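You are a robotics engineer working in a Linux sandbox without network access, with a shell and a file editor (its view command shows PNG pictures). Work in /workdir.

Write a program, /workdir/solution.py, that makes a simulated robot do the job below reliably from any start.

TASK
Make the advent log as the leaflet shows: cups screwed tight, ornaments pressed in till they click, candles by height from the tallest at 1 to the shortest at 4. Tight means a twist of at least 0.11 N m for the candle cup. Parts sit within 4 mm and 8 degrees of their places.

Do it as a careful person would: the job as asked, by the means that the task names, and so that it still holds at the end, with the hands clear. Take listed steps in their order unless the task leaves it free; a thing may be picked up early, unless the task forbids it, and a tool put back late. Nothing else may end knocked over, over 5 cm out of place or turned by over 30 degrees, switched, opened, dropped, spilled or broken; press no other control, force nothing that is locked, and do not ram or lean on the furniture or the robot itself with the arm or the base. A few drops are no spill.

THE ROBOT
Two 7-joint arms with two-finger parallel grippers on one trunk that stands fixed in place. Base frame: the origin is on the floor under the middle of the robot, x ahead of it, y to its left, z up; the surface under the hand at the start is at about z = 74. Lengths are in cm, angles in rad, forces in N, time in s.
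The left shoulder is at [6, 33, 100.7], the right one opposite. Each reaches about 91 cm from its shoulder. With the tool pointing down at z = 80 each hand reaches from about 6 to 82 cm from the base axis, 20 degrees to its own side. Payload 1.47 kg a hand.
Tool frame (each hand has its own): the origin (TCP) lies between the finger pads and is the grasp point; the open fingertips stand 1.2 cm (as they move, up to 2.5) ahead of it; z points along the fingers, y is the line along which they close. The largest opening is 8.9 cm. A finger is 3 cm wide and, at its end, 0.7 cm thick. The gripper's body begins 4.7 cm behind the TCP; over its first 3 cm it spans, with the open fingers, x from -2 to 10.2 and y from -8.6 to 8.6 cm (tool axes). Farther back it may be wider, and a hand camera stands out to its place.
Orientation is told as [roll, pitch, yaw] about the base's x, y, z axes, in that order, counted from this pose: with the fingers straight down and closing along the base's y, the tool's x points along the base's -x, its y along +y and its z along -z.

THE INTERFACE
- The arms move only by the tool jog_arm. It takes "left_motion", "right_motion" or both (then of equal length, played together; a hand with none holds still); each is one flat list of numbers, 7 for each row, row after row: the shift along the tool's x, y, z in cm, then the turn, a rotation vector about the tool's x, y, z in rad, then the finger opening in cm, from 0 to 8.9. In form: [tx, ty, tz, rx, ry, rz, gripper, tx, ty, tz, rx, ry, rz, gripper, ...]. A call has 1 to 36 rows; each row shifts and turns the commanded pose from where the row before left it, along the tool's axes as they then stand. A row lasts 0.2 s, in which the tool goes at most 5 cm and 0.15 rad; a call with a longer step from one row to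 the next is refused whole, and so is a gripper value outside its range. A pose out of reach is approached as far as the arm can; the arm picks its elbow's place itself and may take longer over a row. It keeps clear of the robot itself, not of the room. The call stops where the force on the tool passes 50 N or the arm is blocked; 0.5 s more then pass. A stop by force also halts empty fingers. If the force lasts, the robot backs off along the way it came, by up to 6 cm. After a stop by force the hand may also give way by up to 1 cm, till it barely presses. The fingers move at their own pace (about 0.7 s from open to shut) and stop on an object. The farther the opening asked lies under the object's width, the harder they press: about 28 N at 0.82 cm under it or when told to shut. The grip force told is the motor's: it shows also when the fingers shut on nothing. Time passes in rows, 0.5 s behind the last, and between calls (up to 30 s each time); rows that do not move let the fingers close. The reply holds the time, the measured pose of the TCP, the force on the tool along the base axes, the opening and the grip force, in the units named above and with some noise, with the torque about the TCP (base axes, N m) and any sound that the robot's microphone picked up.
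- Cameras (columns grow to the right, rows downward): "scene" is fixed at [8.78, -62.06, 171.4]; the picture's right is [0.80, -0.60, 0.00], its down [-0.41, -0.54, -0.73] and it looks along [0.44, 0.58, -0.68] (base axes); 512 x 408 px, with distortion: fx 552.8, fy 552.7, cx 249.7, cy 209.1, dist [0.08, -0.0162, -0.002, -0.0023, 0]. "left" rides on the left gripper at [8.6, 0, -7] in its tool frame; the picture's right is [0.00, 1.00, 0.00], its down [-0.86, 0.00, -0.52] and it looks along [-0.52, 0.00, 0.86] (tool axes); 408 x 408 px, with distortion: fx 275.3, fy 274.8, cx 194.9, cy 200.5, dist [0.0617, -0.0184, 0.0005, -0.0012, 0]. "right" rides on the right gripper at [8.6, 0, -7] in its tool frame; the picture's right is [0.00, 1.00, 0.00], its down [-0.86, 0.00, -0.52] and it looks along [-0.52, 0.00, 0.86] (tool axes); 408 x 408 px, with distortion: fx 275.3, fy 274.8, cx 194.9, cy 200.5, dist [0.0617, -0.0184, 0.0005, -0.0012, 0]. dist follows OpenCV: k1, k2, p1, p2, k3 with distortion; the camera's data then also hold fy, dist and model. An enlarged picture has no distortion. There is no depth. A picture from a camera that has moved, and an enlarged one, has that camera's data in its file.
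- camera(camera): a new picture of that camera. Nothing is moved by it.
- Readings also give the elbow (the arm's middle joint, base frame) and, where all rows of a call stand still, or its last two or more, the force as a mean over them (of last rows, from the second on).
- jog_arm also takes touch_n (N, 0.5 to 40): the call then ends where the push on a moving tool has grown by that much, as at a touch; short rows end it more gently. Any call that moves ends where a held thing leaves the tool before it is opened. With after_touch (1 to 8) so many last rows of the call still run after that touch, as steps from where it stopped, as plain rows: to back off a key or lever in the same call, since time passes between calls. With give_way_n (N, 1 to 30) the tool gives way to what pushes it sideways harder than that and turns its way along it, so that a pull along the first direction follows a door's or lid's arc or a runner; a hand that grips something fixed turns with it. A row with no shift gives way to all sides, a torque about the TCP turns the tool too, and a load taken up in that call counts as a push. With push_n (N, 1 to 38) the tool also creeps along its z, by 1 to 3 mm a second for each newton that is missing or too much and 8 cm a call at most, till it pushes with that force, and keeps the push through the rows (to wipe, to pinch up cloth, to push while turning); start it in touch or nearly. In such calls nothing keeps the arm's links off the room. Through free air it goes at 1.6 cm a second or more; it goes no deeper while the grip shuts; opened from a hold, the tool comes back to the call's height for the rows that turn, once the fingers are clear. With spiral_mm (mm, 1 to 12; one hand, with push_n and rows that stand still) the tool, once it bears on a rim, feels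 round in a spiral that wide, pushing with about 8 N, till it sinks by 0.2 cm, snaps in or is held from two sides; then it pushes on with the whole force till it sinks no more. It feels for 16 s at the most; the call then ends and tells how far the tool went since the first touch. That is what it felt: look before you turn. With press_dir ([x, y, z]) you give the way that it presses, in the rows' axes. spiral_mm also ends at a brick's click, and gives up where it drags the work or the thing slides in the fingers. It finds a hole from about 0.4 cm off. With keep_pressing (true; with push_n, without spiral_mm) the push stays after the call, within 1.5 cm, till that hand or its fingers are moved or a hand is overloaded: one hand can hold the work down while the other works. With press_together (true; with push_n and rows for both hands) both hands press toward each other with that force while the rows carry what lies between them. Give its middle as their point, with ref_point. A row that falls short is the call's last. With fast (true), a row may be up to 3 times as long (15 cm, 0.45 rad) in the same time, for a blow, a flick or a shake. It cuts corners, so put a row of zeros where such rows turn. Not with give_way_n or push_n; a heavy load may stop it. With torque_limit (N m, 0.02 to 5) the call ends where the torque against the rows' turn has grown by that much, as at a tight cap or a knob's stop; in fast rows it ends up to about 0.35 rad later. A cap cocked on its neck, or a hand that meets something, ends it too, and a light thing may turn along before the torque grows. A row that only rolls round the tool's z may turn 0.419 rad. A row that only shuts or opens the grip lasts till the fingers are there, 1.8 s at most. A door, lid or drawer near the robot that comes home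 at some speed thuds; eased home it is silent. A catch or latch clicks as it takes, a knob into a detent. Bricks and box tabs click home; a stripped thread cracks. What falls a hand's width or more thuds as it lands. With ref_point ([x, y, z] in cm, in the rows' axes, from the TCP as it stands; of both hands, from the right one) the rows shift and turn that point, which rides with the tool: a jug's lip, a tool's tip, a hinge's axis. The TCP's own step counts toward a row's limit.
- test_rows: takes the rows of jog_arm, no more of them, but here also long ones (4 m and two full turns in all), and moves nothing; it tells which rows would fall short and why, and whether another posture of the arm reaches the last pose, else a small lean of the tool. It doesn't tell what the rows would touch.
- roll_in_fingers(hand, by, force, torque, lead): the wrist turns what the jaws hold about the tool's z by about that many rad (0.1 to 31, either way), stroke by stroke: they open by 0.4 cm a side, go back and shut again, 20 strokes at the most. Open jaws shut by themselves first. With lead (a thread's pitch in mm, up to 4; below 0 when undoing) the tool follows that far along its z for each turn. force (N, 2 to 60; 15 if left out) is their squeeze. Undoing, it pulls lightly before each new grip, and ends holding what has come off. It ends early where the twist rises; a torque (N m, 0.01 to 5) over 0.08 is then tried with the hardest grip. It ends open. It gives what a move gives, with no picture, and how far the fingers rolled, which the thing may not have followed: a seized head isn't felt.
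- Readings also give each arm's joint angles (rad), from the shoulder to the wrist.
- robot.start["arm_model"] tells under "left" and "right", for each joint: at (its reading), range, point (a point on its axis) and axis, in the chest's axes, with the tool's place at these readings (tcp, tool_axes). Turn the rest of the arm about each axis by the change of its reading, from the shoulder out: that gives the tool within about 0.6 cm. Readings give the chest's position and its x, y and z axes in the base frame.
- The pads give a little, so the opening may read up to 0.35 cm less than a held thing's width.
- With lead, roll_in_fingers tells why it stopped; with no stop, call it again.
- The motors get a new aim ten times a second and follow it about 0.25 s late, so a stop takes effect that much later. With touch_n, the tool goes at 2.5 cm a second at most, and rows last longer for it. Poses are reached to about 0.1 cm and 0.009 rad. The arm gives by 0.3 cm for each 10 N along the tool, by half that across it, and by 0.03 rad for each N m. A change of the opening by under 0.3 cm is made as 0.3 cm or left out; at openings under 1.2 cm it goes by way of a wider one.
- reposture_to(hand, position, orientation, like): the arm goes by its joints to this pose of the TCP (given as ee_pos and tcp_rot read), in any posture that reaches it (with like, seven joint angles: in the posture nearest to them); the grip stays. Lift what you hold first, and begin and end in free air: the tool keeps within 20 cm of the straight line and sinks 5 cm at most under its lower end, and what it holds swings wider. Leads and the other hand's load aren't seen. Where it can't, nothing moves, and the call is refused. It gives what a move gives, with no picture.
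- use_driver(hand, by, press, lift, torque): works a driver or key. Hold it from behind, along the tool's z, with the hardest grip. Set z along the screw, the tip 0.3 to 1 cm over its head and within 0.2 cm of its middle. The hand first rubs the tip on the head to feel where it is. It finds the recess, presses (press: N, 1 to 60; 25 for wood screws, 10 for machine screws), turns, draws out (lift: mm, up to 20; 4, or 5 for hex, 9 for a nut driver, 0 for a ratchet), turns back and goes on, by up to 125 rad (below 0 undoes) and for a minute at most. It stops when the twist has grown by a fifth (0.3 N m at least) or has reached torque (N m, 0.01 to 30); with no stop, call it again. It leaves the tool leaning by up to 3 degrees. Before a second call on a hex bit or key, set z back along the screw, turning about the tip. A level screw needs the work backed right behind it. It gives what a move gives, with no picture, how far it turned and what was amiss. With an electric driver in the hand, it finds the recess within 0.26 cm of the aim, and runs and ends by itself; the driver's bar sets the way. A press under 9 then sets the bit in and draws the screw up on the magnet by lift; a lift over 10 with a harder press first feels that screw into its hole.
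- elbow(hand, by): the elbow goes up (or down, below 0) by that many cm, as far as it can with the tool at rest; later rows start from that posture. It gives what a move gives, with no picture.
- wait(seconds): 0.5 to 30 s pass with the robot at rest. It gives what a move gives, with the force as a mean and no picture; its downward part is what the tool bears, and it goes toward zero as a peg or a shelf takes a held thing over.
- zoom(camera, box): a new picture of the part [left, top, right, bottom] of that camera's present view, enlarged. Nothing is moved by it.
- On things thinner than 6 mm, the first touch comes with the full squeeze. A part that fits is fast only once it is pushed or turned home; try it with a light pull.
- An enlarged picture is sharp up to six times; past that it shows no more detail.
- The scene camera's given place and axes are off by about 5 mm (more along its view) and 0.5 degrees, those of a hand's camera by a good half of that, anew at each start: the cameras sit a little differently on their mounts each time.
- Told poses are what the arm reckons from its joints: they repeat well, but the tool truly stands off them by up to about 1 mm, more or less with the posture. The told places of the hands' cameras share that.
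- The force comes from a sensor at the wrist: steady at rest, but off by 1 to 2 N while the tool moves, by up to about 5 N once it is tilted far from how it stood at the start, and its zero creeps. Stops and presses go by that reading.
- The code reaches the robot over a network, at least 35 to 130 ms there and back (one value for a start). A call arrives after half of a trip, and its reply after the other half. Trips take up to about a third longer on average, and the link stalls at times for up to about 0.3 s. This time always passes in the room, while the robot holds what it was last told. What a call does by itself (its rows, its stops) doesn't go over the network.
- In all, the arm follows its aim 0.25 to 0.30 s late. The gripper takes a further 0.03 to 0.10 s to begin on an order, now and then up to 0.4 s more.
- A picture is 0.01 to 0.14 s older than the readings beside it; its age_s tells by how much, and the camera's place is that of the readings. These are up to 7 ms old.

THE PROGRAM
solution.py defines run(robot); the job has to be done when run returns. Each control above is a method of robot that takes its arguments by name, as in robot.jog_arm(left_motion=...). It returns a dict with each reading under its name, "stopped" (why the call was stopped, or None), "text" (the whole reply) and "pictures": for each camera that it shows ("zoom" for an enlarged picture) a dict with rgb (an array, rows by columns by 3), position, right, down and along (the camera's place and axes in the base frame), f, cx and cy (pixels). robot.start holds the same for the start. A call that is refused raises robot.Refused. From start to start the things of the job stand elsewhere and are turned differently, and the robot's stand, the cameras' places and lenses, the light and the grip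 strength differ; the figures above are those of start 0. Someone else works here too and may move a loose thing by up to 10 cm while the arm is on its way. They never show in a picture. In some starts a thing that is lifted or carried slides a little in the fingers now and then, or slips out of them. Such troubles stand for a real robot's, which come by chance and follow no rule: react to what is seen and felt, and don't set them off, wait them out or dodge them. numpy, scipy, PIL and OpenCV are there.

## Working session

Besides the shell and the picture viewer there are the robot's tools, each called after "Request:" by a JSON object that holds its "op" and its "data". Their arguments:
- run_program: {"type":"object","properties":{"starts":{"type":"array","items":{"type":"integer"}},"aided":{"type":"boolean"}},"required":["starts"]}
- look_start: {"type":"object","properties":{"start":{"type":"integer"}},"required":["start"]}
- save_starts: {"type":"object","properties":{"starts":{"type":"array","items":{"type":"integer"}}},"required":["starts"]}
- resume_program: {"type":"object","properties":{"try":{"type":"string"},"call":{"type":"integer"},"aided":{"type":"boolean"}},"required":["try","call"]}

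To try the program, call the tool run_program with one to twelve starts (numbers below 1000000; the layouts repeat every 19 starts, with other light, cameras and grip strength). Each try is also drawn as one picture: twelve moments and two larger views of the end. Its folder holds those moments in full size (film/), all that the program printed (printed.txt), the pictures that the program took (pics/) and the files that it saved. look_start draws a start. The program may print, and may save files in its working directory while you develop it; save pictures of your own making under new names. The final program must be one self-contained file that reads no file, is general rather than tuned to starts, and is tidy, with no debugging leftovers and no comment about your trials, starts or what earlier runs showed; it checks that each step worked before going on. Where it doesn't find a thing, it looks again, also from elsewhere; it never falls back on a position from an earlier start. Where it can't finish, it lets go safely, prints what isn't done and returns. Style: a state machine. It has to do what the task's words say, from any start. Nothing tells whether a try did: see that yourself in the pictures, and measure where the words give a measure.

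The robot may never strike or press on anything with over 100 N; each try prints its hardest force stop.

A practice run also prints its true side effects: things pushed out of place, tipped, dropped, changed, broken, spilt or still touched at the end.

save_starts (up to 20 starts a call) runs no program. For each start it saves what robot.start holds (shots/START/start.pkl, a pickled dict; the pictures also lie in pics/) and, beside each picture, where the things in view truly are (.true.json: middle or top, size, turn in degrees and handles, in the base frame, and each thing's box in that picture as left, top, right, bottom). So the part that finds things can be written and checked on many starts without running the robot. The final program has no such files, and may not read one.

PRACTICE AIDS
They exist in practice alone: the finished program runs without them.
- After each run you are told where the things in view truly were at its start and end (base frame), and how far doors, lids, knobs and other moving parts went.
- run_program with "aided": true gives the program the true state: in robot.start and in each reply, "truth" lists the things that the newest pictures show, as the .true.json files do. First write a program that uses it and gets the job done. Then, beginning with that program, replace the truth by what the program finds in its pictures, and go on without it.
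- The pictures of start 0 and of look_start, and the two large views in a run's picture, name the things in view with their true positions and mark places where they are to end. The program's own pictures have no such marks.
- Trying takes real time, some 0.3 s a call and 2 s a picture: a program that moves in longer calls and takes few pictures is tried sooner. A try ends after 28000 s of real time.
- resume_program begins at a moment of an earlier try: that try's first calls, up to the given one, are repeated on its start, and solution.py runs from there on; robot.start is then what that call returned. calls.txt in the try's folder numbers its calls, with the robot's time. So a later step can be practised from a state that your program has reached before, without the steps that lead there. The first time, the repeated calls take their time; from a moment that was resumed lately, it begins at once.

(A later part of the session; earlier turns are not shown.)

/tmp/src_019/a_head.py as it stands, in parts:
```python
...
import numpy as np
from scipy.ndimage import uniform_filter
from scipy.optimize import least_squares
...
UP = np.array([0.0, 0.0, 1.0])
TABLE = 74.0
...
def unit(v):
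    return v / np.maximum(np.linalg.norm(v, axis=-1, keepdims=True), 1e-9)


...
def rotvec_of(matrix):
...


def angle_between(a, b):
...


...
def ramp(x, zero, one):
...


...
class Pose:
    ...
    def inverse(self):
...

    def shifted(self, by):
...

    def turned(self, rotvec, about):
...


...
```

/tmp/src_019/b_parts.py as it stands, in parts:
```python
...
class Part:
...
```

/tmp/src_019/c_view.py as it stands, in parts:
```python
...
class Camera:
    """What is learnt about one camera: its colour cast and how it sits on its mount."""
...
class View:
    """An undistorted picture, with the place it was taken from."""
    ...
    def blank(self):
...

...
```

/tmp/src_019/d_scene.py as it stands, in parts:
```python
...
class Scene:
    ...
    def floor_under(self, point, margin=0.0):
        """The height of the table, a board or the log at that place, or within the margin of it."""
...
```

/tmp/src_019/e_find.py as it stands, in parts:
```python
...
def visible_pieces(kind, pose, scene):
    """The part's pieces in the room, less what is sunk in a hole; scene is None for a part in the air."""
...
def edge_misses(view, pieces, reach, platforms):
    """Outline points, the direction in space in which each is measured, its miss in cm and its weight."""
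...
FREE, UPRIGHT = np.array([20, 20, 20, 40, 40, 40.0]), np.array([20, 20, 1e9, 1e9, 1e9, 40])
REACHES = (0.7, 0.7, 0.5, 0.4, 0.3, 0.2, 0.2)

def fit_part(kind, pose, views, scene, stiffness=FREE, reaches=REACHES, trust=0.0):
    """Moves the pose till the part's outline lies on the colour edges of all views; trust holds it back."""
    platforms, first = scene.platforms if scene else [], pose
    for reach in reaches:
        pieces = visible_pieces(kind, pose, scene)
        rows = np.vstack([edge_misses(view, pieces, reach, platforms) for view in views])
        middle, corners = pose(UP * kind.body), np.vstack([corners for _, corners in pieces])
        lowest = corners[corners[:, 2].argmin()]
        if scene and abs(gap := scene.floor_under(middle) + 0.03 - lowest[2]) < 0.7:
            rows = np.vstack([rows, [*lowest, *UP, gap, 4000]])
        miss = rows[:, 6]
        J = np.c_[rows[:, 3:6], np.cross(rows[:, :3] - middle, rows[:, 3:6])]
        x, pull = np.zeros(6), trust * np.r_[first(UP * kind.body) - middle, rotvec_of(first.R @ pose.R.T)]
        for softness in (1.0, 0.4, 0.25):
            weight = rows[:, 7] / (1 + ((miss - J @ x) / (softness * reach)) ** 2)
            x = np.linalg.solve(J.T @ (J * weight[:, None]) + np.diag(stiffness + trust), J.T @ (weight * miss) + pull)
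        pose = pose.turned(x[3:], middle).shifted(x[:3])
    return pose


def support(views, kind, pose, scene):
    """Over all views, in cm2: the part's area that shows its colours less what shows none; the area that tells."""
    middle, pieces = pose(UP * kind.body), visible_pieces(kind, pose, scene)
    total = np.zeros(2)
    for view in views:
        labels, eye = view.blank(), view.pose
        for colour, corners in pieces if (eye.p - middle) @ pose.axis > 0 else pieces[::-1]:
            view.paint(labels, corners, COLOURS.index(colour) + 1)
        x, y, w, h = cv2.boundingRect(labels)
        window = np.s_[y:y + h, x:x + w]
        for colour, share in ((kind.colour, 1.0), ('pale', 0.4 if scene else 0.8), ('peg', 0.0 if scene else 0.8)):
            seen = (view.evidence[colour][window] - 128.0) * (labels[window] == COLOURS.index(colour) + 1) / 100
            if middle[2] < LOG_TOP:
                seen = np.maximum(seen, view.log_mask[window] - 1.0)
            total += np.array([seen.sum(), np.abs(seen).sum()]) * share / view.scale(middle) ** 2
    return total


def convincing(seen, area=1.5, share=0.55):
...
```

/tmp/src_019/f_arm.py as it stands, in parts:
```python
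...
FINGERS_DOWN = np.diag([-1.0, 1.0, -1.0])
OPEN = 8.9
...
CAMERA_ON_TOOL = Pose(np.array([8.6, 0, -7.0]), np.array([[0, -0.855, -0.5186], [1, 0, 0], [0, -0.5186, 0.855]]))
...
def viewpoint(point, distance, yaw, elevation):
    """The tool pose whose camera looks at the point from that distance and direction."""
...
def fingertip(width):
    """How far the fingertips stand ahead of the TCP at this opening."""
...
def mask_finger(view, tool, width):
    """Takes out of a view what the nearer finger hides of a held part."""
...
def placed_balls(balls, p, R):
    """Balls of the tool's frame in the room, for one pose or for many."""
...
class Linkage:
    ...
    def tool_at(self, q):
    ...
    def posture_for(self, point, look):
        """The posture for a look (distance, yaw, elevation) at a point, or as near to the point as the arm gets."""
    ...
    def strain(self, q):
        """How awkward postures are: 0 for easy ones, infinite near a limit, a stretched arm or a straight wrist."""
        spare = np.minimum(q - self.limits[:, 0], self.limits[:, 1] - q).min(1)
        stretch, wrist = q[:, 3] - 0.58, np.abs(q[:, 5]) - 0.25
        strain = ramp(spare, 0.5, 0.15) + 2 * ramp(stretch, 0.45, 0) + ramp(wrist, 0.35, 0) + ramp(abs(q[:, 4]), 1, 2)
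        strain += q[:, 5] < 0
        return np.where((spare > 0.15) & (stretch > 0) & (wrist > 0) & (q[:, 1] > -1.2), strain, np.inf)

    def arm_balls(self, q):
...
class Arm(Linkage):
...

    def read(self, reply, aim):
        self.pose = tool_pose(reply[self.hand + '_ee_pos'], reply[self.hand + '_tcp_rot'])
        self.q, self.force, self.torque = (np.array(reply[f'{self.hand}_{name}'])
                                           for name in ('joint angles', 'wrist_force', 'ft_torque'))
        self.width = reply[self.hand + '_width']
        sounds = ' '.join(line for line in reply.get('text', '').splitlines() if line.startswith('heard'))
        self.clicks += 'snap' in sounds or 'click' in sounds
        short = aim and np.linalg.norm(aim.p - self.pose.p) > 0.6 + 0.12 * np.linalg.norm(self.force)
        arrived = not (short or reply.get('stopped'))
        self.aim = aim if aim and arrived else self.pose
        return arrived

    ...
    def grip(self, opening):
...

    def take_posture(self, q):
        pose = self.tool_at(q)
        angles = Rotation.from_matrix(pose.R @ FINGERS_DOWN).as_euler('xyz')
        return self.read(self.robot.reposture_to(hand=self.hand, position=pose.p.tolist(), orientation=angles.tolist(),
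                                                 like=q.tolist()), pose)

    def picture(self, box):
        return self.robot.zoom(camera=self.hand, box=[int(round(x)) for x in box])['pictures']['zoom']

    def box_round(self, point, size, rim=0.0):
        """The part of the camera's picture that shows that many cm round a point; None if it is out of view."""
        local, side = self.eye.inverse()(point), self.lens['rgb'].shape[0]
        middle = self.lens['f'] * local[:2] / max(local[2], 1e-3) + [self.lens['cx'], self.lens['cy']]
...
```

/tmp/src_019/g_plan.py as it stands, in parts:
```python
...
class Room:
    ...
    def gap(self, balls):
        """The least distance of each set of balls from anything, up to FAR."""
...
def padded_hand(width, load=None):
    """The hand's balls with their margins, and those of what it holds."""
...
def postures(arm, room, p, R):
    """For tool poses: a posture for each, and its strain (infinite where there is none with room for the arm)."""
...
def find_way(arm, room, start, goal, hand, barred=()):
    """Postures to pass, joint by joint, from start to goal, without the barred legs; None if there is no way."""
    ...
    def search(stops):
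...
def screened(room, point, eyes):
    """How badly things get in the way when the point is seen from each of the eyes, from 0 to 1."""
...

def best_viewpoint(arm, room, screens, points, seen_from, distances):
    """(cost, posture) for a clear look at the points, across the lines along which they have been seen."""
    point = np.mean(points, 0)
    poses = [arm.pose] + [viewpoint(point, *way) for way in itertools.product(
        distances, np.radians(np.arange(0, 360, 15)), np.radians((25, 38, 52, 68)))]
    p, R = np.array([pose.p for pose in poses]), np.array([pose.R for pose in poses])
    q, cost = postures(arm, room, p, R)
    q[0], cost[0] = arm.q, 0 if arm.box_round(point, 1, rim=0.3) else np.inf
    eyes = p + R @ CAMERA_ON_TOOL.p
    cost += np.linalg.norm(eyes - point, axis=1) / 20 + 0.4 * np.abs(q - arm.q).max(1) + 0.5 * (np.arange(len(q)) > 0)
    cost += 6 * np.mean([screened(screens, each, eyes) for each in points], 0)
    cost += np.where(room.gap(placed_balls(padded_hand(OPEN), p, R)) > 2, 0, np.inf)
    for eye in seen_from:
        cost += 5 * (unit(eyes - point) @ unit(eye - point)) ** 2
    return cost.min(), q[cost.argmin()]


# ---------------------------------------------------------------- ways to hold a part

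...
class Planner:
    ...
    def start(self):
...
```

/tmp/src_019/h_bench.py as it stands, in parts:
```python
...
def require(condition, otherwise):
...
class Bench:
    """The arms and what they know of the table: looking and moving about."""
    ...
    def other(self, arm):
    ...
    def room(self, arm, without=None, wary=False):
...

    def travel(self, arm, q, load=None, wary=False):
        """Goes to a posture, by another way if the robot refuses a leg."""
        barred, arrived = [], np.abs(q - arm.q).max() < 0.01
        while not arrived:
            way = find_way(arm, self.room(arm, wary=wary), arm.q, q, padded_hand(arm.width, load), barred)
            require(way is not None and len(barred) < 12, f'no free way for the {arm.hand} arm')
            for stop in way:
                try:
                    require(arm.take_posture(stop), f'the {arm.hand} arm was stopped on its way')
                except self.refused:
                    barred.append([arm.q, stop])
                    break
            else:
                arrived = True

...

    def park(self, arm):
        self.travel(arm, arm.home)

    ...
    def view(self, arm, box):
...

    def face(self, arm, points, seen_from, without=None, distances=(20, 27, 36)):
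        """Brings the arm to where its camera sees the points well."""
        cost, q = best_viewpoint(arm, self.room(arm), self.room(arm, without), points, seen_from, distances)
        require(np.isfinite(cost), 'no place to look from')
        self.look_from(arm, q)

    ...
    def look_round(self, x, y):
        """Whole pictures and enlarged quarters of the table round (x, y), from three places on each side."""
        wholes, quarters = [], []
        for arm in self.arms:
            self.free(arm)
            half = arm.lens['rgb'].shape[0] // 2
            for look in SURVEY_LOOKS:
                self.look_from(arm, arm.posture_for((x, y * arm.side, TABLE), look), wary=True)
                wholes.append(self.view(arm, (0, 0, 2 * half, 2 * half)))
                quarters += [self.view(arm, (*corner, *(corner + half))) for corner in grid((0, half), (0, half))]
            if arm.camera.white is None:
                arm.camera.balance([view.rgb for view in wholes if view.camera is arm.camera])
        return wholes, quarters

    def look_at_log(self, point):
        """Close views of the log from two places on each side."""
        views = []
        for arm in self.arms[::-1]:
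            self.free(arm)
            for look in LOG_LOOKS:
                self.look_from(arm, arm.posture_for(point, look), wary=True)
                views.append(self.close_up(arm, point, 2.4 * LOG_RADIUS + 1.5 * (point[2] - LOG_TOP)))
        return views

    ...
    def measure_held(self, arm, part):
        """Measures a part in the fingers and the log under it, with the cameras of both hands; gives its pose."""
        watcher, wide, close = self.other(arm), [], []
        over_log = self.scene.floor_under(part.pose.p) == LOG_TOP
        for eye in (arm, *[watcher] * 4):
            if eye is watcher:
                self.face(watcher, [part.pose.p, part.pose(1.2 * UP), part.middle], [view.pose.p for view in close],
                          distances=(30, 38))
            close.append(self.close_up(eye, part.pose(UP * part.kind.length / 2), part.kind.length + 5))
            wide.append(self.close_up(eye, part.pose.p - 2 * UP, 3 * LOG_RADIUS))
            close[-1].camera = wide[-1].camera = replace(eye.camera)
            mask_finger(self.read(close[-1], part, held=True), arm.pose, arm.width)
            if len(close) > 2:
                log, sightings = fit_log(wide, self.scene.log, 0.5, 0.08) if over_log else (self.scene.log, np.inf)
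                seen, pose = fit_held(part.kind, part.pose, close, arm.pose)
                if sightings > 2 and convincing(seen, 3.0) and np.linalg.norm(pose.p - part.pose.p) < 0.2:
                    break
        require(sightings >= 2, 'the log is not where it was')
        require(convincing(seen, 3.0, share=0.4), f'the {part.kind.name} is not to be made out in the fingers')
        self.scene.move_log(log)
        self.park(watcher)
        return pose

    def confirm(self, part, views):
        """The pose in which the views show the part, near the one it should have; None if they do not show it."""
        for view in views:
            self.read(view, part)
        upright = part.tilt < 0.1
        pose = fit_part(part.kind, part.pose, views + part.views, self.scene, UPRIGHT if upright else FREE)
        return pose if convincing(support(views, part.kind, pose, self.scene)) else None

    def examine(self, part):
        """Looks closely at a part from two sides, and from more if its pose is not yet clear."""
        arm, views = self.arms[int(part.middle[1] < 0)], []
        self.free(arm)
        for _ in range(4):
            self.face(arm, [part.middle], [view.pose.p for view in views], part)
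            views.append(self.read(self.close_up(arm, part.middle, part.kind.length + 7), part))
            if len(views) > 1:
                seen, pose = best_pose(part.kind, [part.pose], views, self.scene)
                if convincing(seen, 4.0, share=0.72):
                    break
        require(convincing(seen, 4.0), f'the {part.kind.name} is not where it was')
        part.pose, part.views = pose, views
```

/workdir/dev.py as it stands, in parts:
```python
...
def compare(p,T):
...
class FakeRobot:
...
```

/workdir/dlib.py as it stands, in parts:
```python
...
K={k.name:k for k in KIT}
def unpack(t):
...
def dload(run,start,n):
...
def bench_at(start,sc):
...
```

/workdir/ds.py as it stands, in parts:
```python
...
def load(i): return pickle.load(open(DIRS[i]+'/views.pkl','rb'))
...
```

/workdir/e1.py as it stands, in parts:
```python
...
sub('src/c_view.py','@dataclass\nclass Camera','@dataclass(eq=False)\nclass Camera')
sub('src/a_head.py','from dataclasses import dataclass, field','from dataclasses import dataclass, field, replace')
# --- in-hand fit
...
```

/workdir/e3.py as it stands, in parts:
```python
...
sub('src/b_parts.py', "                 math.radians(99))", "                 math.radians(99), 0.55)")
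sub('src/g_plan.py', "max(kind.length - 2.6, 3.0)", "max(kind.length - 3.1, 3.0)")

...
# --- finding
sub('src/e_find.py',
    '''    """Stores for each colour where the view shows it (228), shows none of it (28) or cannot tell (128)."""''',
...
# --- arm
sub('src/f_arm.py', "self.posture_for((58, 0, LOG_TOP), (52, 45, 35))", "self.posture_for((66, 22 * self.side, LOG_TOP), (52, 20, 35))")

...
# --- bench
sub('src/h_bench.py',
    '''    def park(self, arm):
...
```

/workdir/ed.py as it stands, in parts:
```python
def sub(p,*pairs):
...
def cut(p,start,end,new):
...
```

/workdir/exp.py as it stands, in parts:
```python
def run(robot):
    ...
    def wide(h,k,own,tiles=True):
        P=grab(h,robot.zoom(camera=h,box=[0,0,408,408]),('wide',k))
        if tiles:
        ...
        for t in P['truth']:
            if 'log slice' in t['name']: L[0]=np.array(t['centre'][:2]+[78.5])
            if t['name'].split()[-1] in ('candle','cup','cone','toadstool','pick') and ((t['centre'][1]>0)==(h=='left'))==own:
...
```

```bash
cd /workdir; cat > /tmp/e.py <<'E'
from ed import *
sub('src/f_arm.py', '''        """How awkward postures are: 0 for easy ones, infinite near a limit, a stretched arm or a straight wrist."""
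        spare = np.minimum(q - self.limits[:, 0], self.limits[:, 1] - q).min(1)
        stretch, wrist = q[:, 3] - 0.58, np.abs(q[:, 5]) - 0.25
        strain = ramp(spare, 0.5, 0.15) + 2 * ramp(stretch, 0.45, 0) + ramp(wrist, 0.35, 0) + ramp(abs(q[:, 4]), 1, 2)
        strain += q[:, 5] < 0
        return np.where((spare > 0.15) & (stretch > 0) & (wrist > 0) & (q[:, 1] > -1.2), strain, np.inf)
''', '''        """How awkward postures are, from 0 on.

        It is infinite near a joint's limit, a stretched arm or a straight wrist, and far across the robot's front."""
        spare = np.minimum(q - self.limits[:, 0], self.limits[:, 1] - q).min(1) - 0.15
        stretch, wrist, across = q[:, 3] - 0.58, np.abs(q[:, 5]) - 0.25, 1.3 - q[:, 0]
        strain = (ramp(spare, 0.35, 0) + 2 * ramp(stretch, 0.45, 0) + ramp(wrist, 0.35, 0) + 2 * ramp(across, 0.45, 0)
                  + ramp(abs(q[:, 4]), 1, 2) + (q[:, 5] < 0))
        return np.where(np.min([spare, stretch, wrist, across, q[:, 1] + 1.2], 0) > 0, strain, np.inf)
''', '''    def take_posture(self, q):
        pose = self.tool_at(q)
        angles = Rotation.from_matrix(pose.R @ FINGERS_DOWN).as_euler('xyz')
        return self.read(self.robot.reposture_to(hand=self.hand, position=pose.p.tolist(), orientation=angles.tolist(),
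                                                 like=q.tolist()), pose)
''', '''    def take_posture(self, q):
        """Goes to the posture joint by joint; a long move that the robot refuses is made in halves."""
        pose = self.tool_at(q)
        angles = Rotation.from_matrix(pose.R @ FINGERS_DOWN).as_euler('xyz')
        try:
            return self.read(self.robot.reposture_to(hand=self.hand, position=pose.p.tolist(),
                                                     orientation=angles.tolist(), like=q.tolist()), pose)
        except self.robot.Refused:
            if np.abs(q - self.q).max() < 1.5:
                raise
            return self.take_posture((self.q + q) / 2) and self.take_posture(q)
''')
cut('src/g_plan.py', 'def best_viewpoint(', '# ---------------------------------------------------------------- ways to hold', '''def viewpoints(arm, room, screens, points, seen_from, held):
    """The best few postures for a clear look at the points, across the lines along which they have been seen.

    A held part is looked at from farther off, and from low enough to see its foot."""
    point = np.mean(points, 0)
    poses = [arm.pose] + [viewpoint(point, *way) for way in itertools.product(
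        (30, 38) if held else (20, 27, 36), np.radians(np.arange(0, 360, 15)), np.radians((23, 32, 42, 54, 68)))]
    p, R = np.array([pose.p for pose in poses]), np.array([pose.R for pose in poses])
    q, cost = postures(arm, room, p, R)
    q[0], cost[0] = arm.q, 0 if arm.box_round(point, 1, rim=0.3) else np.inf
    eyes = p + R @ CAMERA_ON_TOOL.p
    lines = unit(eyes - point)
    cost += np.linalg.norm(eyes - point, axis=1) / 20 + 0.4 * np.abs(q - arm.q).max(1) + 0.5 * (np.arange(len(q)) > 0)
    cost += 7 * np.mean([screened(screens, each, eyes) for each in points], 0) + 7 * held * ramp(lines[:, 2], 0.5, 0.87)
    cost += np.where(room.gap(placed_balls(padded_hand(OPEN), p, R)) > 2, 0, np.inf)
    for eye in seen_from:
        alike = lines @ unit(eye - point)
        cost += 5 * alike ** 2 + 6 * ramp(alike, 0.9, 0.98)
    for _ in range(5):
        if np.isfinite(cost.min()):
            best = q[cost.argmin()]
            cost[np.abs(q - best).max(1) < 0.5] = np.inf
            yield best


''')
cut('src/h_bench.py', '    def travel(self', '    def park(self', '''    def try_travel(self, arm, q, load=None, wary=False):
        """Goes to a posture, by another way if the robot refuses a leg; False if there is no way."""
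        barred, arrived = [], np.abs(q - arm.q).max() < 0.01
        while not arrived and len(barred) < 8:
            way = find_way(arm, self.room(arm, wary=wary), arm.q, q, padded_hand(arm.width, load), barred)
            if way is None:
                break
            for stop in way:
                try:
                    require(arm.take_posture(stop), f'the {arm.hand} arm was stopped on its way or lost its load')
                except self.refused:
                    barred.append([arm.q, stop])
                    break
            else:
                arrived = True
        return arrived

    def travel(self, arm, q, load=None):
        require(self.try_travel(arm, q, load), f'no free way for the {arm.hand} arm')

    def look_from(self, arm, choices, wary=False):
        """Goes to the first of the postures that it can get to, and takes the fingers out of the camera's view."""
        require(any(self.try_travel(arm, q, wary=wary) for q in choices), f'no place for the {arm.hand} camera')
        if arm.opening < OPEN:
            arm.grip(OPEN)

''')
cut('src/h_bench.py', '    def face(self', '    def read(self', '''    def face(self, arm, part, views, held=False):
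        """Brings the arm to where its camera sees what the views so far do not tell of the part."""
        points = [*part.pose(np.outer((0, 0.5, 1.2), UP))] * held + [part.middle]
        self.look_from(arm, viewpoints(arm, self.room(arm), self.room(arm, part), points,
                                       [view.pose.p for view in views], held))

''')
sub('src/h_bench.py', "self.look_from(arm, arm.posture_for((x, y * arm.side, TABLE), look), wary=True)", "self.look_from(arm, [arm.posture_for((x, y * arm.side, TABLE), look)], wary=True)",
 "self.look_from(arm, arm.posture_for(point, look), wary=True)", "self.look_from(arm, [arm.posture_for(point, look)], wary=True)",
 '''                self.face(watcher, [part.pose.p, part.pose(1.2 * UP), part.middle], [view.pose.p for view in close],
                          distances=(30, 38))
''', '''                self.face(watcher, part, close, held=True)
''', "self.face(arm, [part.middle], [view.pose.p for view in views], part)", "self.face(arm, part, views)",
 "return pose if convincing(support(views, part.kind, pose, self.scene)) else None", "return pose if convincing(support(views, part.kind, pose, self.scene), share=0.3) else None")
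E
PYTHONPATH=. python3 /tmp/e.py; cat dev.py | head -60
```

```text
import sys,glob,pickle,time
exec(''.join(open(f).read() for f in sorted(glob.glob(__import__('os').environ.get('SRC','/workdir/src')+'/*.py'))))
from ds import load,truth,mont
DEBUG=0
np.set_printoptions(precision=3,suppress=True,linewidth=170)
def dataset(i):
    V=load(i); cams={h:Camera() for h in HANDS}
    for h in HANDS: cams[h].balance([v['rgb'] for v in V if v['hand']==h and v['tag']==('wide',0)])
    out=[]
    for v in V:
        balls=np.zeros((0,4))
        if 'hand_balls' in globals():
            b=hand_balls(v['w']); T=tool_pose(v['pos'],v['rot']); balls=np.c_[T(b[:,:3]),b[:,3]]
        w=View(v,cams[v['hand']],balls); w.tag=v['tag']; w.hand=v['hand']; w.raw=v; out.append(w)
    return out,cams,truth(V)
def setup(i):
    W,cams,T=dataset(i); sc=Scene()
    log=find_log([w for w in W if w.tag[0]=='log'])[0]
    sc.log,n=fit_log([w for w in W if w.tag[0] in('log','tile')],log,play=0.3)
    sc.boards,sc.leaflet=find_furniture([w for w in W if w.tag[0]=='wide'],sc.log)
    return W,cams,T,sc
def tname(k): return {'cup':'candle cup','cone':'frosted cone','toadstool':'wooden toadstool','star':'star pick'}.get(k.name,k.name)
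def compare(p,T):
    c=p.pose(UP*p.kind.length/2)
    t=min((t for t in T if t['name']==tname(p.kind)),key=lambda t:np.linalg.norm(c-t['centre']))
    return c-t['centre'],np.degrees(p.tilt)-t['tilt'],t
def draw(view,parts,scale=1):
    im=cv2.resize(view.rgb[...,::-1],None,fx=scale,fy=scale)
    for p in parts:
        if view.shows(p.middle,3):
            for col,P,n in outline(view,visible_pieces(p.kind,p.pose,None)):
                for u in (view.project(P)+.5)*scale-.5: cv2.circle(im,(int(round(u[0]*16)),int(round(u[1]*16))),14,(0,255,0),-1,cv2.LINE_AA,4)
    return im
def scene_of(i):
    l,b,f,P=pickle.load(open('/workdir/v/scenes.pkl','rb'))[i]; K={k.name:k for k in KIT}
    return Scene(Pose(*l),[Pose(*x) for x in b],Pose(*f),[Part(K[n],Pose(p,R)) for n,p,R in P])
class FakeRobot:
    Refused=KeyError
    def __init__(s,i): s.start=pickle.load(open('/workdir/shots/%d/start.pkl'%i,'rb'))
```

```bash
cd /workdir; cat > t42.py <<'E'
from dlib import *
import re
np.set_printoptions(precision=2,suppress=True,linewidth=200)
B=Bench(FakeRobot(0)); out=[]
for d in sorted(glob.glob('runs/019_start*')+glob.glob('runs/020_start*')):
    L=open(d+'/dbg.txt').read()
    for m in re.finditer(r"rep (\w) [^\n]* w ([\d.]+) [^\n]*array\(\[(.*?)\]\)[^\n]*\nALIGN",L):
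        n=re.search(r'inhand d(\d+) (\w+)',L[m.end():])
        if not n or n[2] not in sys.argv[1].split(','): continue
        dd=pickle.load(open(d+'/d%03d.pkl'%int(n[1]),'rb')); B.scene=unpack(dd['scene']); part=Part(K[dd['kind']],Pose(*dd['poses'][0]))
        arm=B.arms[m[1]=='r']; w=B.other(arm); arm.q=np.array(eval('['+m[3]+']')); arm.width=float(m[2]); arm.pose=arm.tool_at(arm.q); w.q=w.home; w.pose=w.tool_at(w.q); w.width=OPEN
        if np.linalg.norm(arm.pose.p-part.middle)>6: continue
        eyes=[arm.eye.p]; res=[]
        for k in range(2):
            pts=[*part.pose(np.outer((0,0.5,1.2),UP)),part.middle]
            q=next((q for q in viewpoints(w,B.room(w),B.room(w),pts,eyes,True) if find_way(w,B.room(w),w.q,q,padded_hand(OPEN)) is not None),None)
            if q is None: res.append((0,0,9)); continue
            w.q=q; w.pose=w.tool_at(q); eyes.append(w.eye.p); l=unit(w.eye.p-part.pose.p)
            res.append((np.degrees(np.arctan2(l[1],l[0])),np.degrees(np.arcsin(l[2])),screened(B.room(w),part.pose(UP*.2),w.eye.p[None])[0]))
        res=np.array(res); cross=abs(np.sin(np.radians(res[0,0]-res[1,0])))
        bad=res[:,1].max()>50 or res[:,2].max()>.6 or cross<.5; out.append(bad)
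        if bad: print(d[-3:],n[1],n[2],arm.hand,part.pose.p[:2],'lean %.0f'%np.degrees(angle_between(arm.pose.axis,-UP)),res.ravel(),'%.2f'%cross)
print(sum(out),len(out))
E
time python3 t42.py toadstool,cone,star
```

```text
209 20 cone right [58.16  6.3 ] lean 1 [ 90.    25.03   0.   179.99  25.03   0.62] 1.00
210 29 cone right [59.89  0.76] lean 83 [ 75.12  25.01   0.79 -45.05  68.92   0.  ] 0.86
211 21 cone right [54.59  9.25] lean 0 [119.99  25.03   0.    90.    25.03   0.16] 0.50
212 29 cone right [66.85 -6.2 ] lean 45 [90.07 24.59  0.41 90.07 24.59  0.41] 0.00
213 24 cone right [60.7  -4.62] lean 45 [104.92  24.59   0.14 -29.69  68.8    0.  ] 0.71
213 37 toadstool right [54.7   4.76] lean 83 [ 60.03  25.32   1.   -74.99  55.5    0.  ] 0.71
214 23 cone right [67.88 -1.47] lean 45 [90.02 24.61  0.3  90.02 24.61  0.3 ] 0.00
214 29 cone right [52.38 -0.07] lean 83 [-90.06  55.29   0.    60.04  25.04   0.89] 0.50
214 35 toadstool right [59.35 -8.62] lean 0 [-180.     25.33    0.    150.01   33.69    0.  ] 0.50
215 24 cone right [63.23  0.57] lean 75 [ 75.04  25.03   1.   -45.02  68.85   0.  ] 0.87
217 21 cone right [51.63  3.06] lean 0 [120.01  33.86   0.    90.01  25.03   0.  ] 0.50
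217 36 toadstool right [59.69 10.34] lean 32 [ 74.91  25.34   0.   -44.95  68.85   0.  ] 0.87
218 22 cone right [56.61  5.05] lean 75 [ 59.42  24.92   0.92 -44.33  68.35   0.  ] 0.97
218 37 toadstool right [64.95 -2.64] lean 63 [104.97  25.31   0.    75.    25.31   0.  ] 0.50
219 22 cone right [63.24 12.61] lean 83 [ 75.03  25.04   0.44 -45.07  68.82   0.  ] 0.87
220 25 cone right [67.22  4.86] lean 8 [  90.     25.04    0.   -179.99   24.61    0.63] 1.00
221 20 cone right [55.12 -1.9 ] lean 45 [ 59.97  25.04   0.42 -59.97  68.79   0.  ] 0.87
222 22 cone right [57.12  4.15] lean 0 [  90.01   25.04    0.07 -180.     25.03    0.75] 1.00
223 30 cone right [69.4  8.7] lean 45 [120.04  33.85   0.    90.05  25.04   0.  ] 0.50
224 22 cone right [53.28 -0.21] lean 1 [105.    25.03   0.    75.    25.03   0.  ] 0.50
224 33 cone right [68.69 -2.41] lean 1 [  90.01   25.04    0.23 -180.     24.61    1.  ] 1.00
225 29 cone right [52.04 -6.88] lean 69 [ 75.03  25.02   0.55 -44.98  68.85   0.  ] 0.87
226 24 cone right [60.92  3.24] lean 55 [ 75.03  25.07   0.   -60.21  68.78   0.  ] 0.70
226 44 toadstool right [68.29 11.15] lean 32 [ 89.89  25.39   0.   -30.24  68.78   0.  ] 0.86
227 33 cone right [56.79  7.94] lean 75 [-105.07   43.64    0.     60.06   25.03    1.  ] 0.26
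227 53 toadstool right [56.72  8.03] lean 55 [104.99  24.86   0.37 -74.98  55.44   0.  ] 0.00
227 58 toadstool right [57.02  7.91] lean 55 [ 60.06  25.31   0.8  -75.    55.52   0.  ] 0.71
27 97
real	0m35.775s
user	0m35.300s
sys	0m0.490s
```

```bash
cd /workdir; cat > t43.py <<'E'
import glob,re,sys,numpy as np,collections
np.set_printoptions(precision=2,suppress=True,linewidth=200)
S=collections.defaultdict(list)
for d in sorted(sum((glob.glob('runs/%03d_start*'%int(r)) for r in sys.argv[1].split(',')),[])):
    L=open(d+'/dbg.txt').read()
    for m in re.finditer(r"\nLOWER t=(\d+)[^\n]*\n((?:      #[^\n]*\n)*)([^\n]*)",L):
        plan=re.findall(r'PLAN ([a-z ]+) \[[^\n]*-> (\w+)[^\n]*lean (\d+)',L[:m.start()])[-1]
        if plan[1] not in('SLOT','hole'): continue
        lines=m[2].splitlines(); k=[i for i,l in enumerate(lines) if "touch_n': 2.5" in l]
        P=lambda l:np.array(eval(re.search(r'\[[-\d., ]+\]',l)[0])); F=lambda l:np.array(eval(re.search(r'F (\[[-\d., ]+\])',l)[1]))
        if not k: continue
        last=lines[k[-1]:]; drift=np.linalg.norm((P(last[-1])-P(lines[k[-1]-1]))[:2]); sunk=P(last[0])[2]-P(last[-1])[2]; f=max(F(l)[2] for l in last)-F(lines[k[-1]-1])[2]
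        fam=plan[0].split()[-1]; S[fam].append((len(k),drift,sunk,f))
        if len(k)>1 or drift>.22: print(d[-3:],m[1],plan,'tries',len(k),'drift %.2f sunk %.2f F %.1f'%(drift,sunk,f),m[3][:12])
for f,a in S.items(): a=np.array(a); print(f,len(a),'multi',(a[:,0]>1).sum(),'touched',(a[:,2]>.1).sum(),'drift pct',np.percentile(a[:,1],[50,90,100]))
E
python3 t43.py 19,20
```

```text
210 670 ('cone', 'hole', '83') tries 2 drift 0.14 sunk 0.53 F 5.8 RELEASE t=68
210 714 ('cone', 'SLOT', '0') tries 2 drift 0.11 sunk 0.50 F 3.8 RELEASE t=73
210 1124 ('tallest candle', 'SLOT', '14') tries 1 drift 0.31 sunk 1.17 F 13.4 RELEASE t=11
212 236 ('cup', 'SLOT', '0') tries 4 drift 0.11 sunk 0.00 F 10.2 RELEASE t=27
213 958 ('shortest candle', 'SLOT', '0') tries 4 drift 0.19 sunk 1.08 F 12.1 RELEASE t=10
215 319 ('cup', 'SLOT', '14') tries 7 drift 0.06 sunk -2.04 F 8.9 ALIGN t=390 
216 337 ('cup', 'SLOT', '0') tries 5 drift 0.09 sunk 0.27 F 2.2 RELEASE t=38
217 583 ('cone', 'SLOT', '0') tries 6 drift 0.11 sunk 0.22 F 1.1 RELEASE t=63
217 696 ('toadstool', 'SLOT', '0') tries 4 drift 0.12 sunk 0.18 F 4.4 RELEASE t=73
218 1095 ('shortest candle', 'SLOT', '0') tries 5 drift 0.06 sunk 0.48 F 12.5 RELEASE t=11
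218 1271 ('tall candle', 'SLOT', '14') tries 1 drift 0.22 sunk 1.06 F 12.3 RELEASE t=12
219 1060 ('shortest candle', 'SLOT', '0') tries 3 drift 0.27 sunk 1.26 F 12.5 RELEASE t=11
222 195 ('cup', 'SLOT', '0') tries 3 drift 0.08 sunk 0.00 F -0.7 RELEASE t=21
222 1051 ('shortest candle', 'SLOT', '0') tries 3 drift 0.14 sunk 0.74 F 13.1 RELEASE t=11
224 722 ('cone', 'SLOT', '0') tries 2 drift 0.06 sunk 0.54 F 0.9 RELEASE t=74
224 1112 ('tall candle', 'SLOT', '14') tries 1 drift 0.24 sunk 1.34 F 12.3 RELEASE t=11
225 829 ('cone', 'SLOT', '0') tries 2 drift 0.19 sunk 0.52 F 3.8 RELEASE t=84
226 1094 ('toadstool', 'SLOT', '63') tries 7 drift 0.05 sunk 0.38 F 10.4 RELEASE t=11
227 1072 ('toadstool', 'SLOT', '0') tries 5 drift 0.04 sunk 0.32 F 4.7 RELEASE t=11
227 1485 ('toadstool', 'SLOT', '55') tries 7 drift 0.04 sunk -1.78 F 7.9 ALIGN t=1554
227 1567 ('toadstool', 'SLOT', '55') tries 7 drift 0.62 sunk 0.45 F 8.6 RELEASE t=16
cup 77 multi 4 touched 14 drift pct [0.05 0.1  0.18]
cone 41 multi 5 touched 29 drift pct [0.08 0.13 0.19]
toadstool 39 multi 5 touched 38 drift pct [0.04 0.12 0.62]
star 17 multi 0 touched 3 drift pct [0.04 0.08 0.14]
candle 68 multi 4 touched 45 drift pct [0.11 0.19 0.31]
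```

```bash
cd /workdir; cat > /tmp/e.py <<'E'
from ed import *
cut('src/e_find.py','def fit_part(','def support(','''def fit_part(kind, pose, views, scene, stiffness=FREE, reaches=REACHES, trust=0.0, play=0.0):
    """Moves the pose till the part's outline lies on the colour edges of all views.

    Trust holds it back. With play, each view may itself be off by about that much."""
    platforms, first = scene.platforms if scene else [], pose
    for reach in reaches:
        pieces = visible_pieces(kind, pose, scene)
        edges = [edge_misses(view, pieces, reach, platforms) for view in views]
        middle, corners = pose(UP * kind.body), np.vstack([corners for _, corners in pieces])
        lowest = corners[corners[:, 2].argmin()]
        if scene and abs(gap := scene.floor_under(middle) + 0.03 - lowest[2]) < 0.7:
            edges.append(np.array([[*lowest, *UP, gap, 4000]]))
        rows = np.vstack(edges)
        miss, J, hold = rows[:, 6], np.c_[rows[:, 3:6], np.cross(rows[:, :3] - middle, rows[:, 3:6])], stiffness + trust
        pull = trust * np.r_[first(UP * kind.body) - middle, rotvec_of(first.R @ pose.R.T)]
        if play:
            J = np.c_[J, play * block_diag(*(edge[:, 3:6] for edge in edges))]
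            hold, pull = np.r_[hold, np.ones(3 * len(edges))], np.r_[pull, np.zeros(3 * len(edges))]
        x = np.zeros(len(hold))
        for softness in (1.0, 0.4, 0.25):
            weight = rows[:, 7] / (1 + ((miss - J @ x) / (softness * reach)) ** 2)
            x = np.linalg.solve(J.T @ (J * weight[:, None]) + np.diag(hold), J.T @ (weight * miss) + pull)
        pose = pose.turned(x[3:6], middle).shifted(x[:3])
    return pose


''')
sub('src/a_head.py','from scipy.ndimage','from scipy.linalg import block_diag\nfrom scipy.ndimage')
E
PYTHONPATH=. python3 /tmp/e.py; cat > t44.py <<'E'
from dlib import *
import re
np.set_printoptions(precision=2,suppress=True,linewidth=200)
out=[]
for d in sorted(sum((glob.glob('runs/%03d_start*'%int(r)) for r in sys.argv[1].split(',')),[])):
    L=open(d+'/dbg.txt').read(); run,st=int(d[5:8]),int(d.split('start')[1])
    for m in re.finditer(r"inhand d(\d+) [^\n]*\n(?:      #[^\n]*\n|  REF[^\n]*\n)*LOWER t=(\d+)[^\n]*\n((?:      #[^\n]*\n)*)RELEASE[^\n]*\n(?:      #[^\n]*\n)*  confirm d\d+ [a-z ]+ moved",L):
        plan=re.findall(r'PLAN ([a-z ]+) \[[^\n]*-> (\w+)[^\n]*lean (\d+)',L[:m.start()])[-1]
        if plan[1] not in('SLOT','hole'): continue
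        lines=m[3].splitlines(); k=[i for i,l in enumerate(lines) if "touch_n': 2.5" in l]; n=int(m[1])
        P=lambda l:np.array(eval(re.search(r'\[[-\d., ]+\]',l)[0])); delta=P(lines[-1])-P(lines[k[0]-1])
        kind,poses,V,sc,T=dload(run,st,n); b=bench_at(0,sc); dd=pickle.load(open(d+'/d%03d.pkl'%n,'rb'))
        tool=V[0].told@CAMERA_ON_TOOL.inverse(); tool=min((Pose(*x) for x in dd['tools']),key=lambda x:np.linalg.norm(x.p-tool.p))
        w=float(re.findall(r' w ([\d.]+)',L[:L.rindex('ALIGN',0,m.start())])[-1]); part=Part(kind,poses[0])
        for v in V: mask_finger(b.read(v,part,held=True),tool,w)
        t=compare(Part(kind,poses[1]),T)[2]; tl=[x for x in T if x['name']=='log slice']
        logoff=(sc.log.p-tl[0]['centre'])*[1,1,0] if tl else np.zeros(3)
        vs=[(v.told.p,v.told.R,v.camera.mount.p,v.camera.mount.R,v.f,v.centre,v.size,{c:cv2.imencode('.png',v.evidence[c])[1] for c in {kind.colour,'pale','peg'}}) for v in V]
        out.append(dict(id=(st,n),kind=kind.name,prior=(poses[0].p,poses[0].R),foot=poses[1].p-delta*[1,1,0],centre=np.array(t['centre'])+logoff,tilt=t['tilt'],tool=(tool.p,tool.R),views=vs,w=w,tries=len(k)))
pickle.dump(out,open('/tmp/held.pkl','wb')); print(len(out))
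E
time python3 t44.py 19,20; ls -la /tmp/held.pkl
```

```text
239
-rw-r--r-- 1 agent agent 50199389 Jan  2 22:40 /tmp/held.pkl
real	1m12.834s
user	1m10.284s
sys	0m2.592s
```

```bash
cd /workdir; cat > t45.py <<'E'
from dlib import *
np.set_printoptions(precision=2,suppress=True,linewidth=200)
C=pickle.load(open('/tmp/held.pkl','rb'))
def views(c):
    V=[]
    for tp,tR,mp,mR,f,ce,size,ev in c['views']:
        v=View(dict(position=tp,right=tR[:,0],down=tR[:,1],along=tR[:,2],f=f,cx=ce[0],cy=ce[1],rgb=np.zeros((size[1],size[0],3),np.uint8)),Camera(None,Pose(mp,mR)),np.zeros((0,4)))
        v.evidence={k:cv2.imdecode(x,0) for k,x in ev.items()}; v.log_mask=v.blank(); V.append(v)
    return V
def centred(c,k,pose):
    tool=Pose(*c['tool']); loc=tool.inverse()@pose; h=np.clip(pose.inverse()(tool(UP*(fingertip(c['w'])-1)))[2],0,k.length)
    return pose.shifted(-tool.R[:,1]*loc(UP*h)[1])
R={}
VAR=eval(sys.argv[1])
for c in C:
    k=K[c['kind']]; V=views(c); p0=Pose(*c['prior'])
    for var in VAR:
        play,tt,tr,cen=var; p=centred(c,k,p0) if cen else p0
        pose=p if play<0 else fit_part(k,p,V,None,trust=np.array([tt]*3+[tr]*3),play=play)
        e=pose(UP*k.length/2)-c['centre']
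        R.setdefault((k.family,var),[]).append((np.linalg.norm(e[:2]),abs(e[2]),abs(np.degrees(angle_between(pose.axis,UP))-c['tilt']),np.linalg.norm((pose.p-c['foot'])[:2])))
for key in sorted(R):
    a=np.array(R[key]); print(key,len(a),'median',np.median(a,0),'p90',np.percentile(a,90,axis=0),'n foot>.2',(a[:,3]>.2).sum(),'c>.2',(a[:,0]>.2).sum())
E
time python3 t45.py "[(-1,0,0,0),(-1,0,0,1),(0,500,500,0),(0.06,60,500,1),(0.06,20,150,0),(0.03,60,500,1)]"
```

```text
('candle', (-1, 0, 0, 0)) 68 median [0.14 0.04 0.24 0.18] p90 [0.26 0.09 0.39 0.29] n foot>.2 25 c>.2 20
('candle', (-1, 0, 0, 1)) 68 median [0.13 0.04 0.24 0.17] p90 [0.24 0.09 0.39 0.28] n foot>.2 23 c>.2 19
('candle', (0, 500, 500, 0)) 68 median [0.09 0.07 1.44 0.11] p90 [0.16 0.13 2.95 0.17] n foot>.2 4 c>.2 3
('candle', (0.03, 60, 500, 1)) 68 median [0.08 0.09 1.22 0.1 ] p90 [0.16 0.15 2.7  0.18] n foot>.2 4 c>.2 2
('candle', (0.06, 20, 150, 0)) 68 median [0.1  0.07 1.3  0.11] p90 [0.17 0.13 2.95 0.19] n foot>.2 6 c>.2 4
('candle', (0.06, 60, 500, 1)) 68 median [0.09 0.07 1.25 0.11] p90 [0.15 0.12 2.29 0.19] n foot>.2 5 c>.2 3
('cone', (-1, 0, 0, 0)) 41 median [0.11 0.05 0.5  0.15] p90 [0.19 0.12 3.94 0.22] n foot>.2 8 c>.2 4
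('cone', (-1, 0, 0, 1)) 41 median [0.11 0.05 0.5  0.13] p90 [0.17 0.12 3.94 0.22] n foot>.2 7 c>.2 3
('cone', (0, 500, 500, 0)) 41 median [0.08 0.03 1.12 0.09] p90 [0.14 0.08 2.17 0.2 ] n foot>.2 4 c>.2 1
('cone', (0.03, 60, 500, 1)) 41 median [0.08 0.03 1.12 0.08] p90 [0.15 0.1  2.32 0.2 ] n foot>.2 5 c>.2 1
('cone', (0.06, 20, 150, 0)) 41 median [0.08 0.03 1.45 0.09] p90 [0.14 0.1  2.76 0.23] n foot>.2 6 c>.2 2
('cone', (0.06, 60, 500, 1)) 41 median [0.08 0.03 1.25 0.08] p90 [0.15 0.08 2.32 0.21] n foot>.2 6 c>.2 1
('cup', (-1, 0, 0, 0)) 76 median [0.1  0.04 0.29 0.09] p90 [0.17 0.11 1.07 0.17] n foot>.2 2 c>.2 4
('cup', (-1, 0, 0, 1)) 76 median [0.1  0.04 0.29 0.08] p90 [0.15 0.11 1.07 0.18] n foot>.2 3 c>.2 3
('cup', (0, 500, 500, 0)) 76 median [0.07 0.04 0.7  0.05] p90 [0.16 0.08 1.45 0.1 ] n foot>.2 0 c>.2 2
('cup', (0.03, 60, 500, 1)) 76 median [0.07 0.04 0.69 0.05] p90 [0.16 0.08 1.36 0.11] n foot>.2 0 c>.2 2
('cup', (0.06, 20, 150, 0)) 76 median [0.07 0.03 0.71 0.06] p90 [0.14 0.08 1.37 0.12] n foot>.2 0 c>.2 2
('cup', (0.06, 60, 500, 1)) 76 median [0.07 0.03 0.63 0.05] p90 [0.14 0.08 1.18 0.11] n foot>.2 0 c>.2 1
('star', (-1, 0, 0, 0)) 17 median [0.08 0.04 0.16 0.1 ] p90 [0.14 0.1  0.92 0.18] n foot>.2 1 c>.2 1
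('star', (-1, 0, 0, 1)) 17 median [0.09 0.04 0.16 0.1 ] p90 [0.17 0.1  0.92 0.19] n foot>.2 1 c>.2 2
('star', (0, 500, 500, 0)) 17 median [0.08 0.03 0.24 0.04] p90 [0.13 0.06 0.67 0.08] n foot>.2 0 c>.2 0
('star', (0.03, 60, 500, 1)) 17 median [0.09 0.04 0.28 0.04] p90 [0.14 0.05 0.39 0.07] n foot>.2 0 c>.2 0
('star', (0.06, 20, 150, 0)) 17 median [0.09 0.03 0.24 0.04] p90 [0.14 0.05 0.41 0.08] n foot>.2 0 c>.2 0
('star', (0.06, 60, 500, 1)) 17 median [0.08 0.03 0.26 0.04] p90 [0.14 0.05 0.4  0.07] n foot>.2 0 c>.2 0
('toadstool', (-1, 0, 0, 0)) 37 median [0.09 0.04 0.3  0.1 ] p90 [0.21 0.11 2.04 0.23] n foot>.2 7 c>.2 6
('toadstool', (-1, 0, 0, 1)) 37 median [0.09 0.04 0.3  0.1 ] p90 [0.2  0.11 2.04 0.23] n foot>.2 5 c>.2 4
('toadstool', (0, 500, 500, 0)) 37 median [0.08 0.04 0.86 0.05] p90 [0.15 0.09 1.97 0.13] n foot>.2 1 c>.2 2
('toadstool', (0.03, 60, 500, 1)) 37 median [0.07 0.04 0.75 0.05] p90 [0.16 0.1  1.74 0.12] n foot>.2 2 c>.2 3
('toadstool', (0.06, 20, 150, 0)) 37 median [0.08 0.04 0.65 0.06] p90 [0.17 0.1  2.17 0.12] n foot>.2 1 c>.2 3
('toadstool', (0.06, 60, 500, 1)) 37 median [0.07 0.05 0.7  0.06] p90 [0.18 0.1  1.84 0.12] n foot>.2 2 c>.2 3
real	0m15.782s
user	0m15.882s
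sys	0m0.088s
```

```bash
cd /workdir; python3 t45.py "[(0,500,500,0),(0,500,5000,0),(0,500,50000,0),(0.05,60,5000,0),(0.05,60,50000,0)]" | cut -c1-130
```

```text
('candle', (0, 500, 500, 0)) 68 median [0.09 0.07 1.44 0.11] p90 [0.16 0.13 2.95 0.17] n foot>.2 4 c>.2 3
('candle', (0, 500, 5000, 0)) 68 median [0.08 0.07 0.92 0.11] p90 [0.15 0.13 1.52 0.17] n foot>.2 3 c>.2 1
('candle', (0, 500, 50000, 0)) 68 median [0.07 0.07 0.27 0.11] p90 [0.14 0.13 0.53 0.16] n foot>.2 2 c>.2 1
('candle', (0.05, 60, 5000, 0)) 68 median [0.08 0.07 0.75 0.1 ] p90 [0.14 0.13 1.22 0.16] n foot>.2 5 c>.2 2
('candle', (0.05, 60, 50000, 0)) 68 median [0.08 0.07 0.26 0.09] p90 [0.14 0.13 0.48 0.16] n foot>.2 4 c>.2 2
('cone', (0, 500, 500, 0)) 41 median [0.08 0.03 1.12 0.09] p90 [0.14 0.08 2.17 0.2 ] n foot>.2 4 c>.2 1
('cone', (0, 500, 5000, 0)) 41 median [0.08 0.04 0.84 0.09] p90 [0.13 0.08 2.37 0.16] n foot>.2 2 c>.2 0
('cone', (0, 500, 50000, 0)) 41 median [0.08 0.03 0.48 0.11] p90 [0.13 0.08 3.83 0.17] n foot>.2 3 c>.2 0
('cone', (0.05, 60, 5000, 0)) 41 median [0.07 0.03 0.82 0.1 ] p90 [0.14 0.09 2.45 0.15] n foot>.2 3 c>.2 1
('cone', (0.05, 60, 50000, 0)) 41 median [0.08 0.03 0.51 0.11] p90 [0.14 0.09 3.85 0.17] n foot>.2 3 c>.2 1
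('cup', (0, 500, 500, 0)) 76 median [0.07 0.04 0.7  0.05] p90 [0.16 0.08 1.45 0.1 ] n foot>.2 0 c>.2 2
('cup', (0, 500, 5000, 0)) 76 median [0.07 0.04 0.48 0.05] p90 [0.15 0.08 0.86 0.12] n foot>.2 0 c>.2 2
('cup', (0, 500, 50000, 0)) 76 median [0.07 0.04 0.29 0.06] p90 [0.15 0.08 1.09 0.12] n foot>.2 0 c>.2 2
('cup', (0.05, 60, 5000, 0)) 76 median [0.07 0.03 0.5  0.06] p90 [0.15 0.08 0.89 0.12] n foot>.2 0 c>.2 2
('cup', (0.05, 60, 50000, 0)) 76 median [0.07 0.03 0.29 0.06] p90 [0.15 0.09 1.08 0.14] n foot>.2 0 c>.2 2
('star', (0, 500, 500, 0)) 17 median [0.08 0.03 0.24 0.04] p90 [0.13 0.06 0.67 0.08] n foot>.2 0 c>.2 0
('star', (0, 500, 5000, 0)) 17 median [0.09 0.03 0.21 0.04] p90 [0.13 0.06 0.59 0.08] n foot>.2 0 c>.2 0
('star', (0, 500, 50000, 0)) 17 median [0.08 0.03 0.29 0.04] p90 [0.14 0.06 0.61 0.09] n foot>.2 0 c>.2 0
('star', (0.05, 60, 5000, 0)) 17 median [0.08 0.03 0.22 0.03] p90 [0.14 0.05 0.4  0.07] n foot>.2 0 c>.2 0
('star', (0.05, 60, 50000, 0)) 17 median [0.07 0.03 0.2  0.05] p90 [0.14 0.05 0.67 0.09] n foot>.2 0 c>.2 0
('toadstool', (0, 500, 500, 0)) 37 median [0.08 0.04 0.86 0.05] p90 [0.15 0.09 1.97 0.13] n foot>.2 1 c>.2 2
('toadstool', (0, 500, 5000, 0)) 37 median [0.07 0.04 0.55 0.05] p90 [0.15 0.09 1.82 0.12] n foot>.2 1 c>.2 2
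('toadstool', (0, 500, 50000, 0)) 37 median [0.07 0.03 0.28 0.07] p90 [0.15 0.09 2.03 0.13] n foot>.2 2 c>.2 2
('toadstool', (0.05, 60, 5000, 0)) 37 median [0.08 0.04 0.46 0.06] p90 [0.15 0.09 1.69 0.12] n foot>.2 1 c>.2 2
('toadstool', (0.05, 60, 50000, 0)) 37 median [0.08 0.04 0.28 0.07] p90 [0.15 0.09 1.98 0.14] n foot>.2 2 c>.2 2
```

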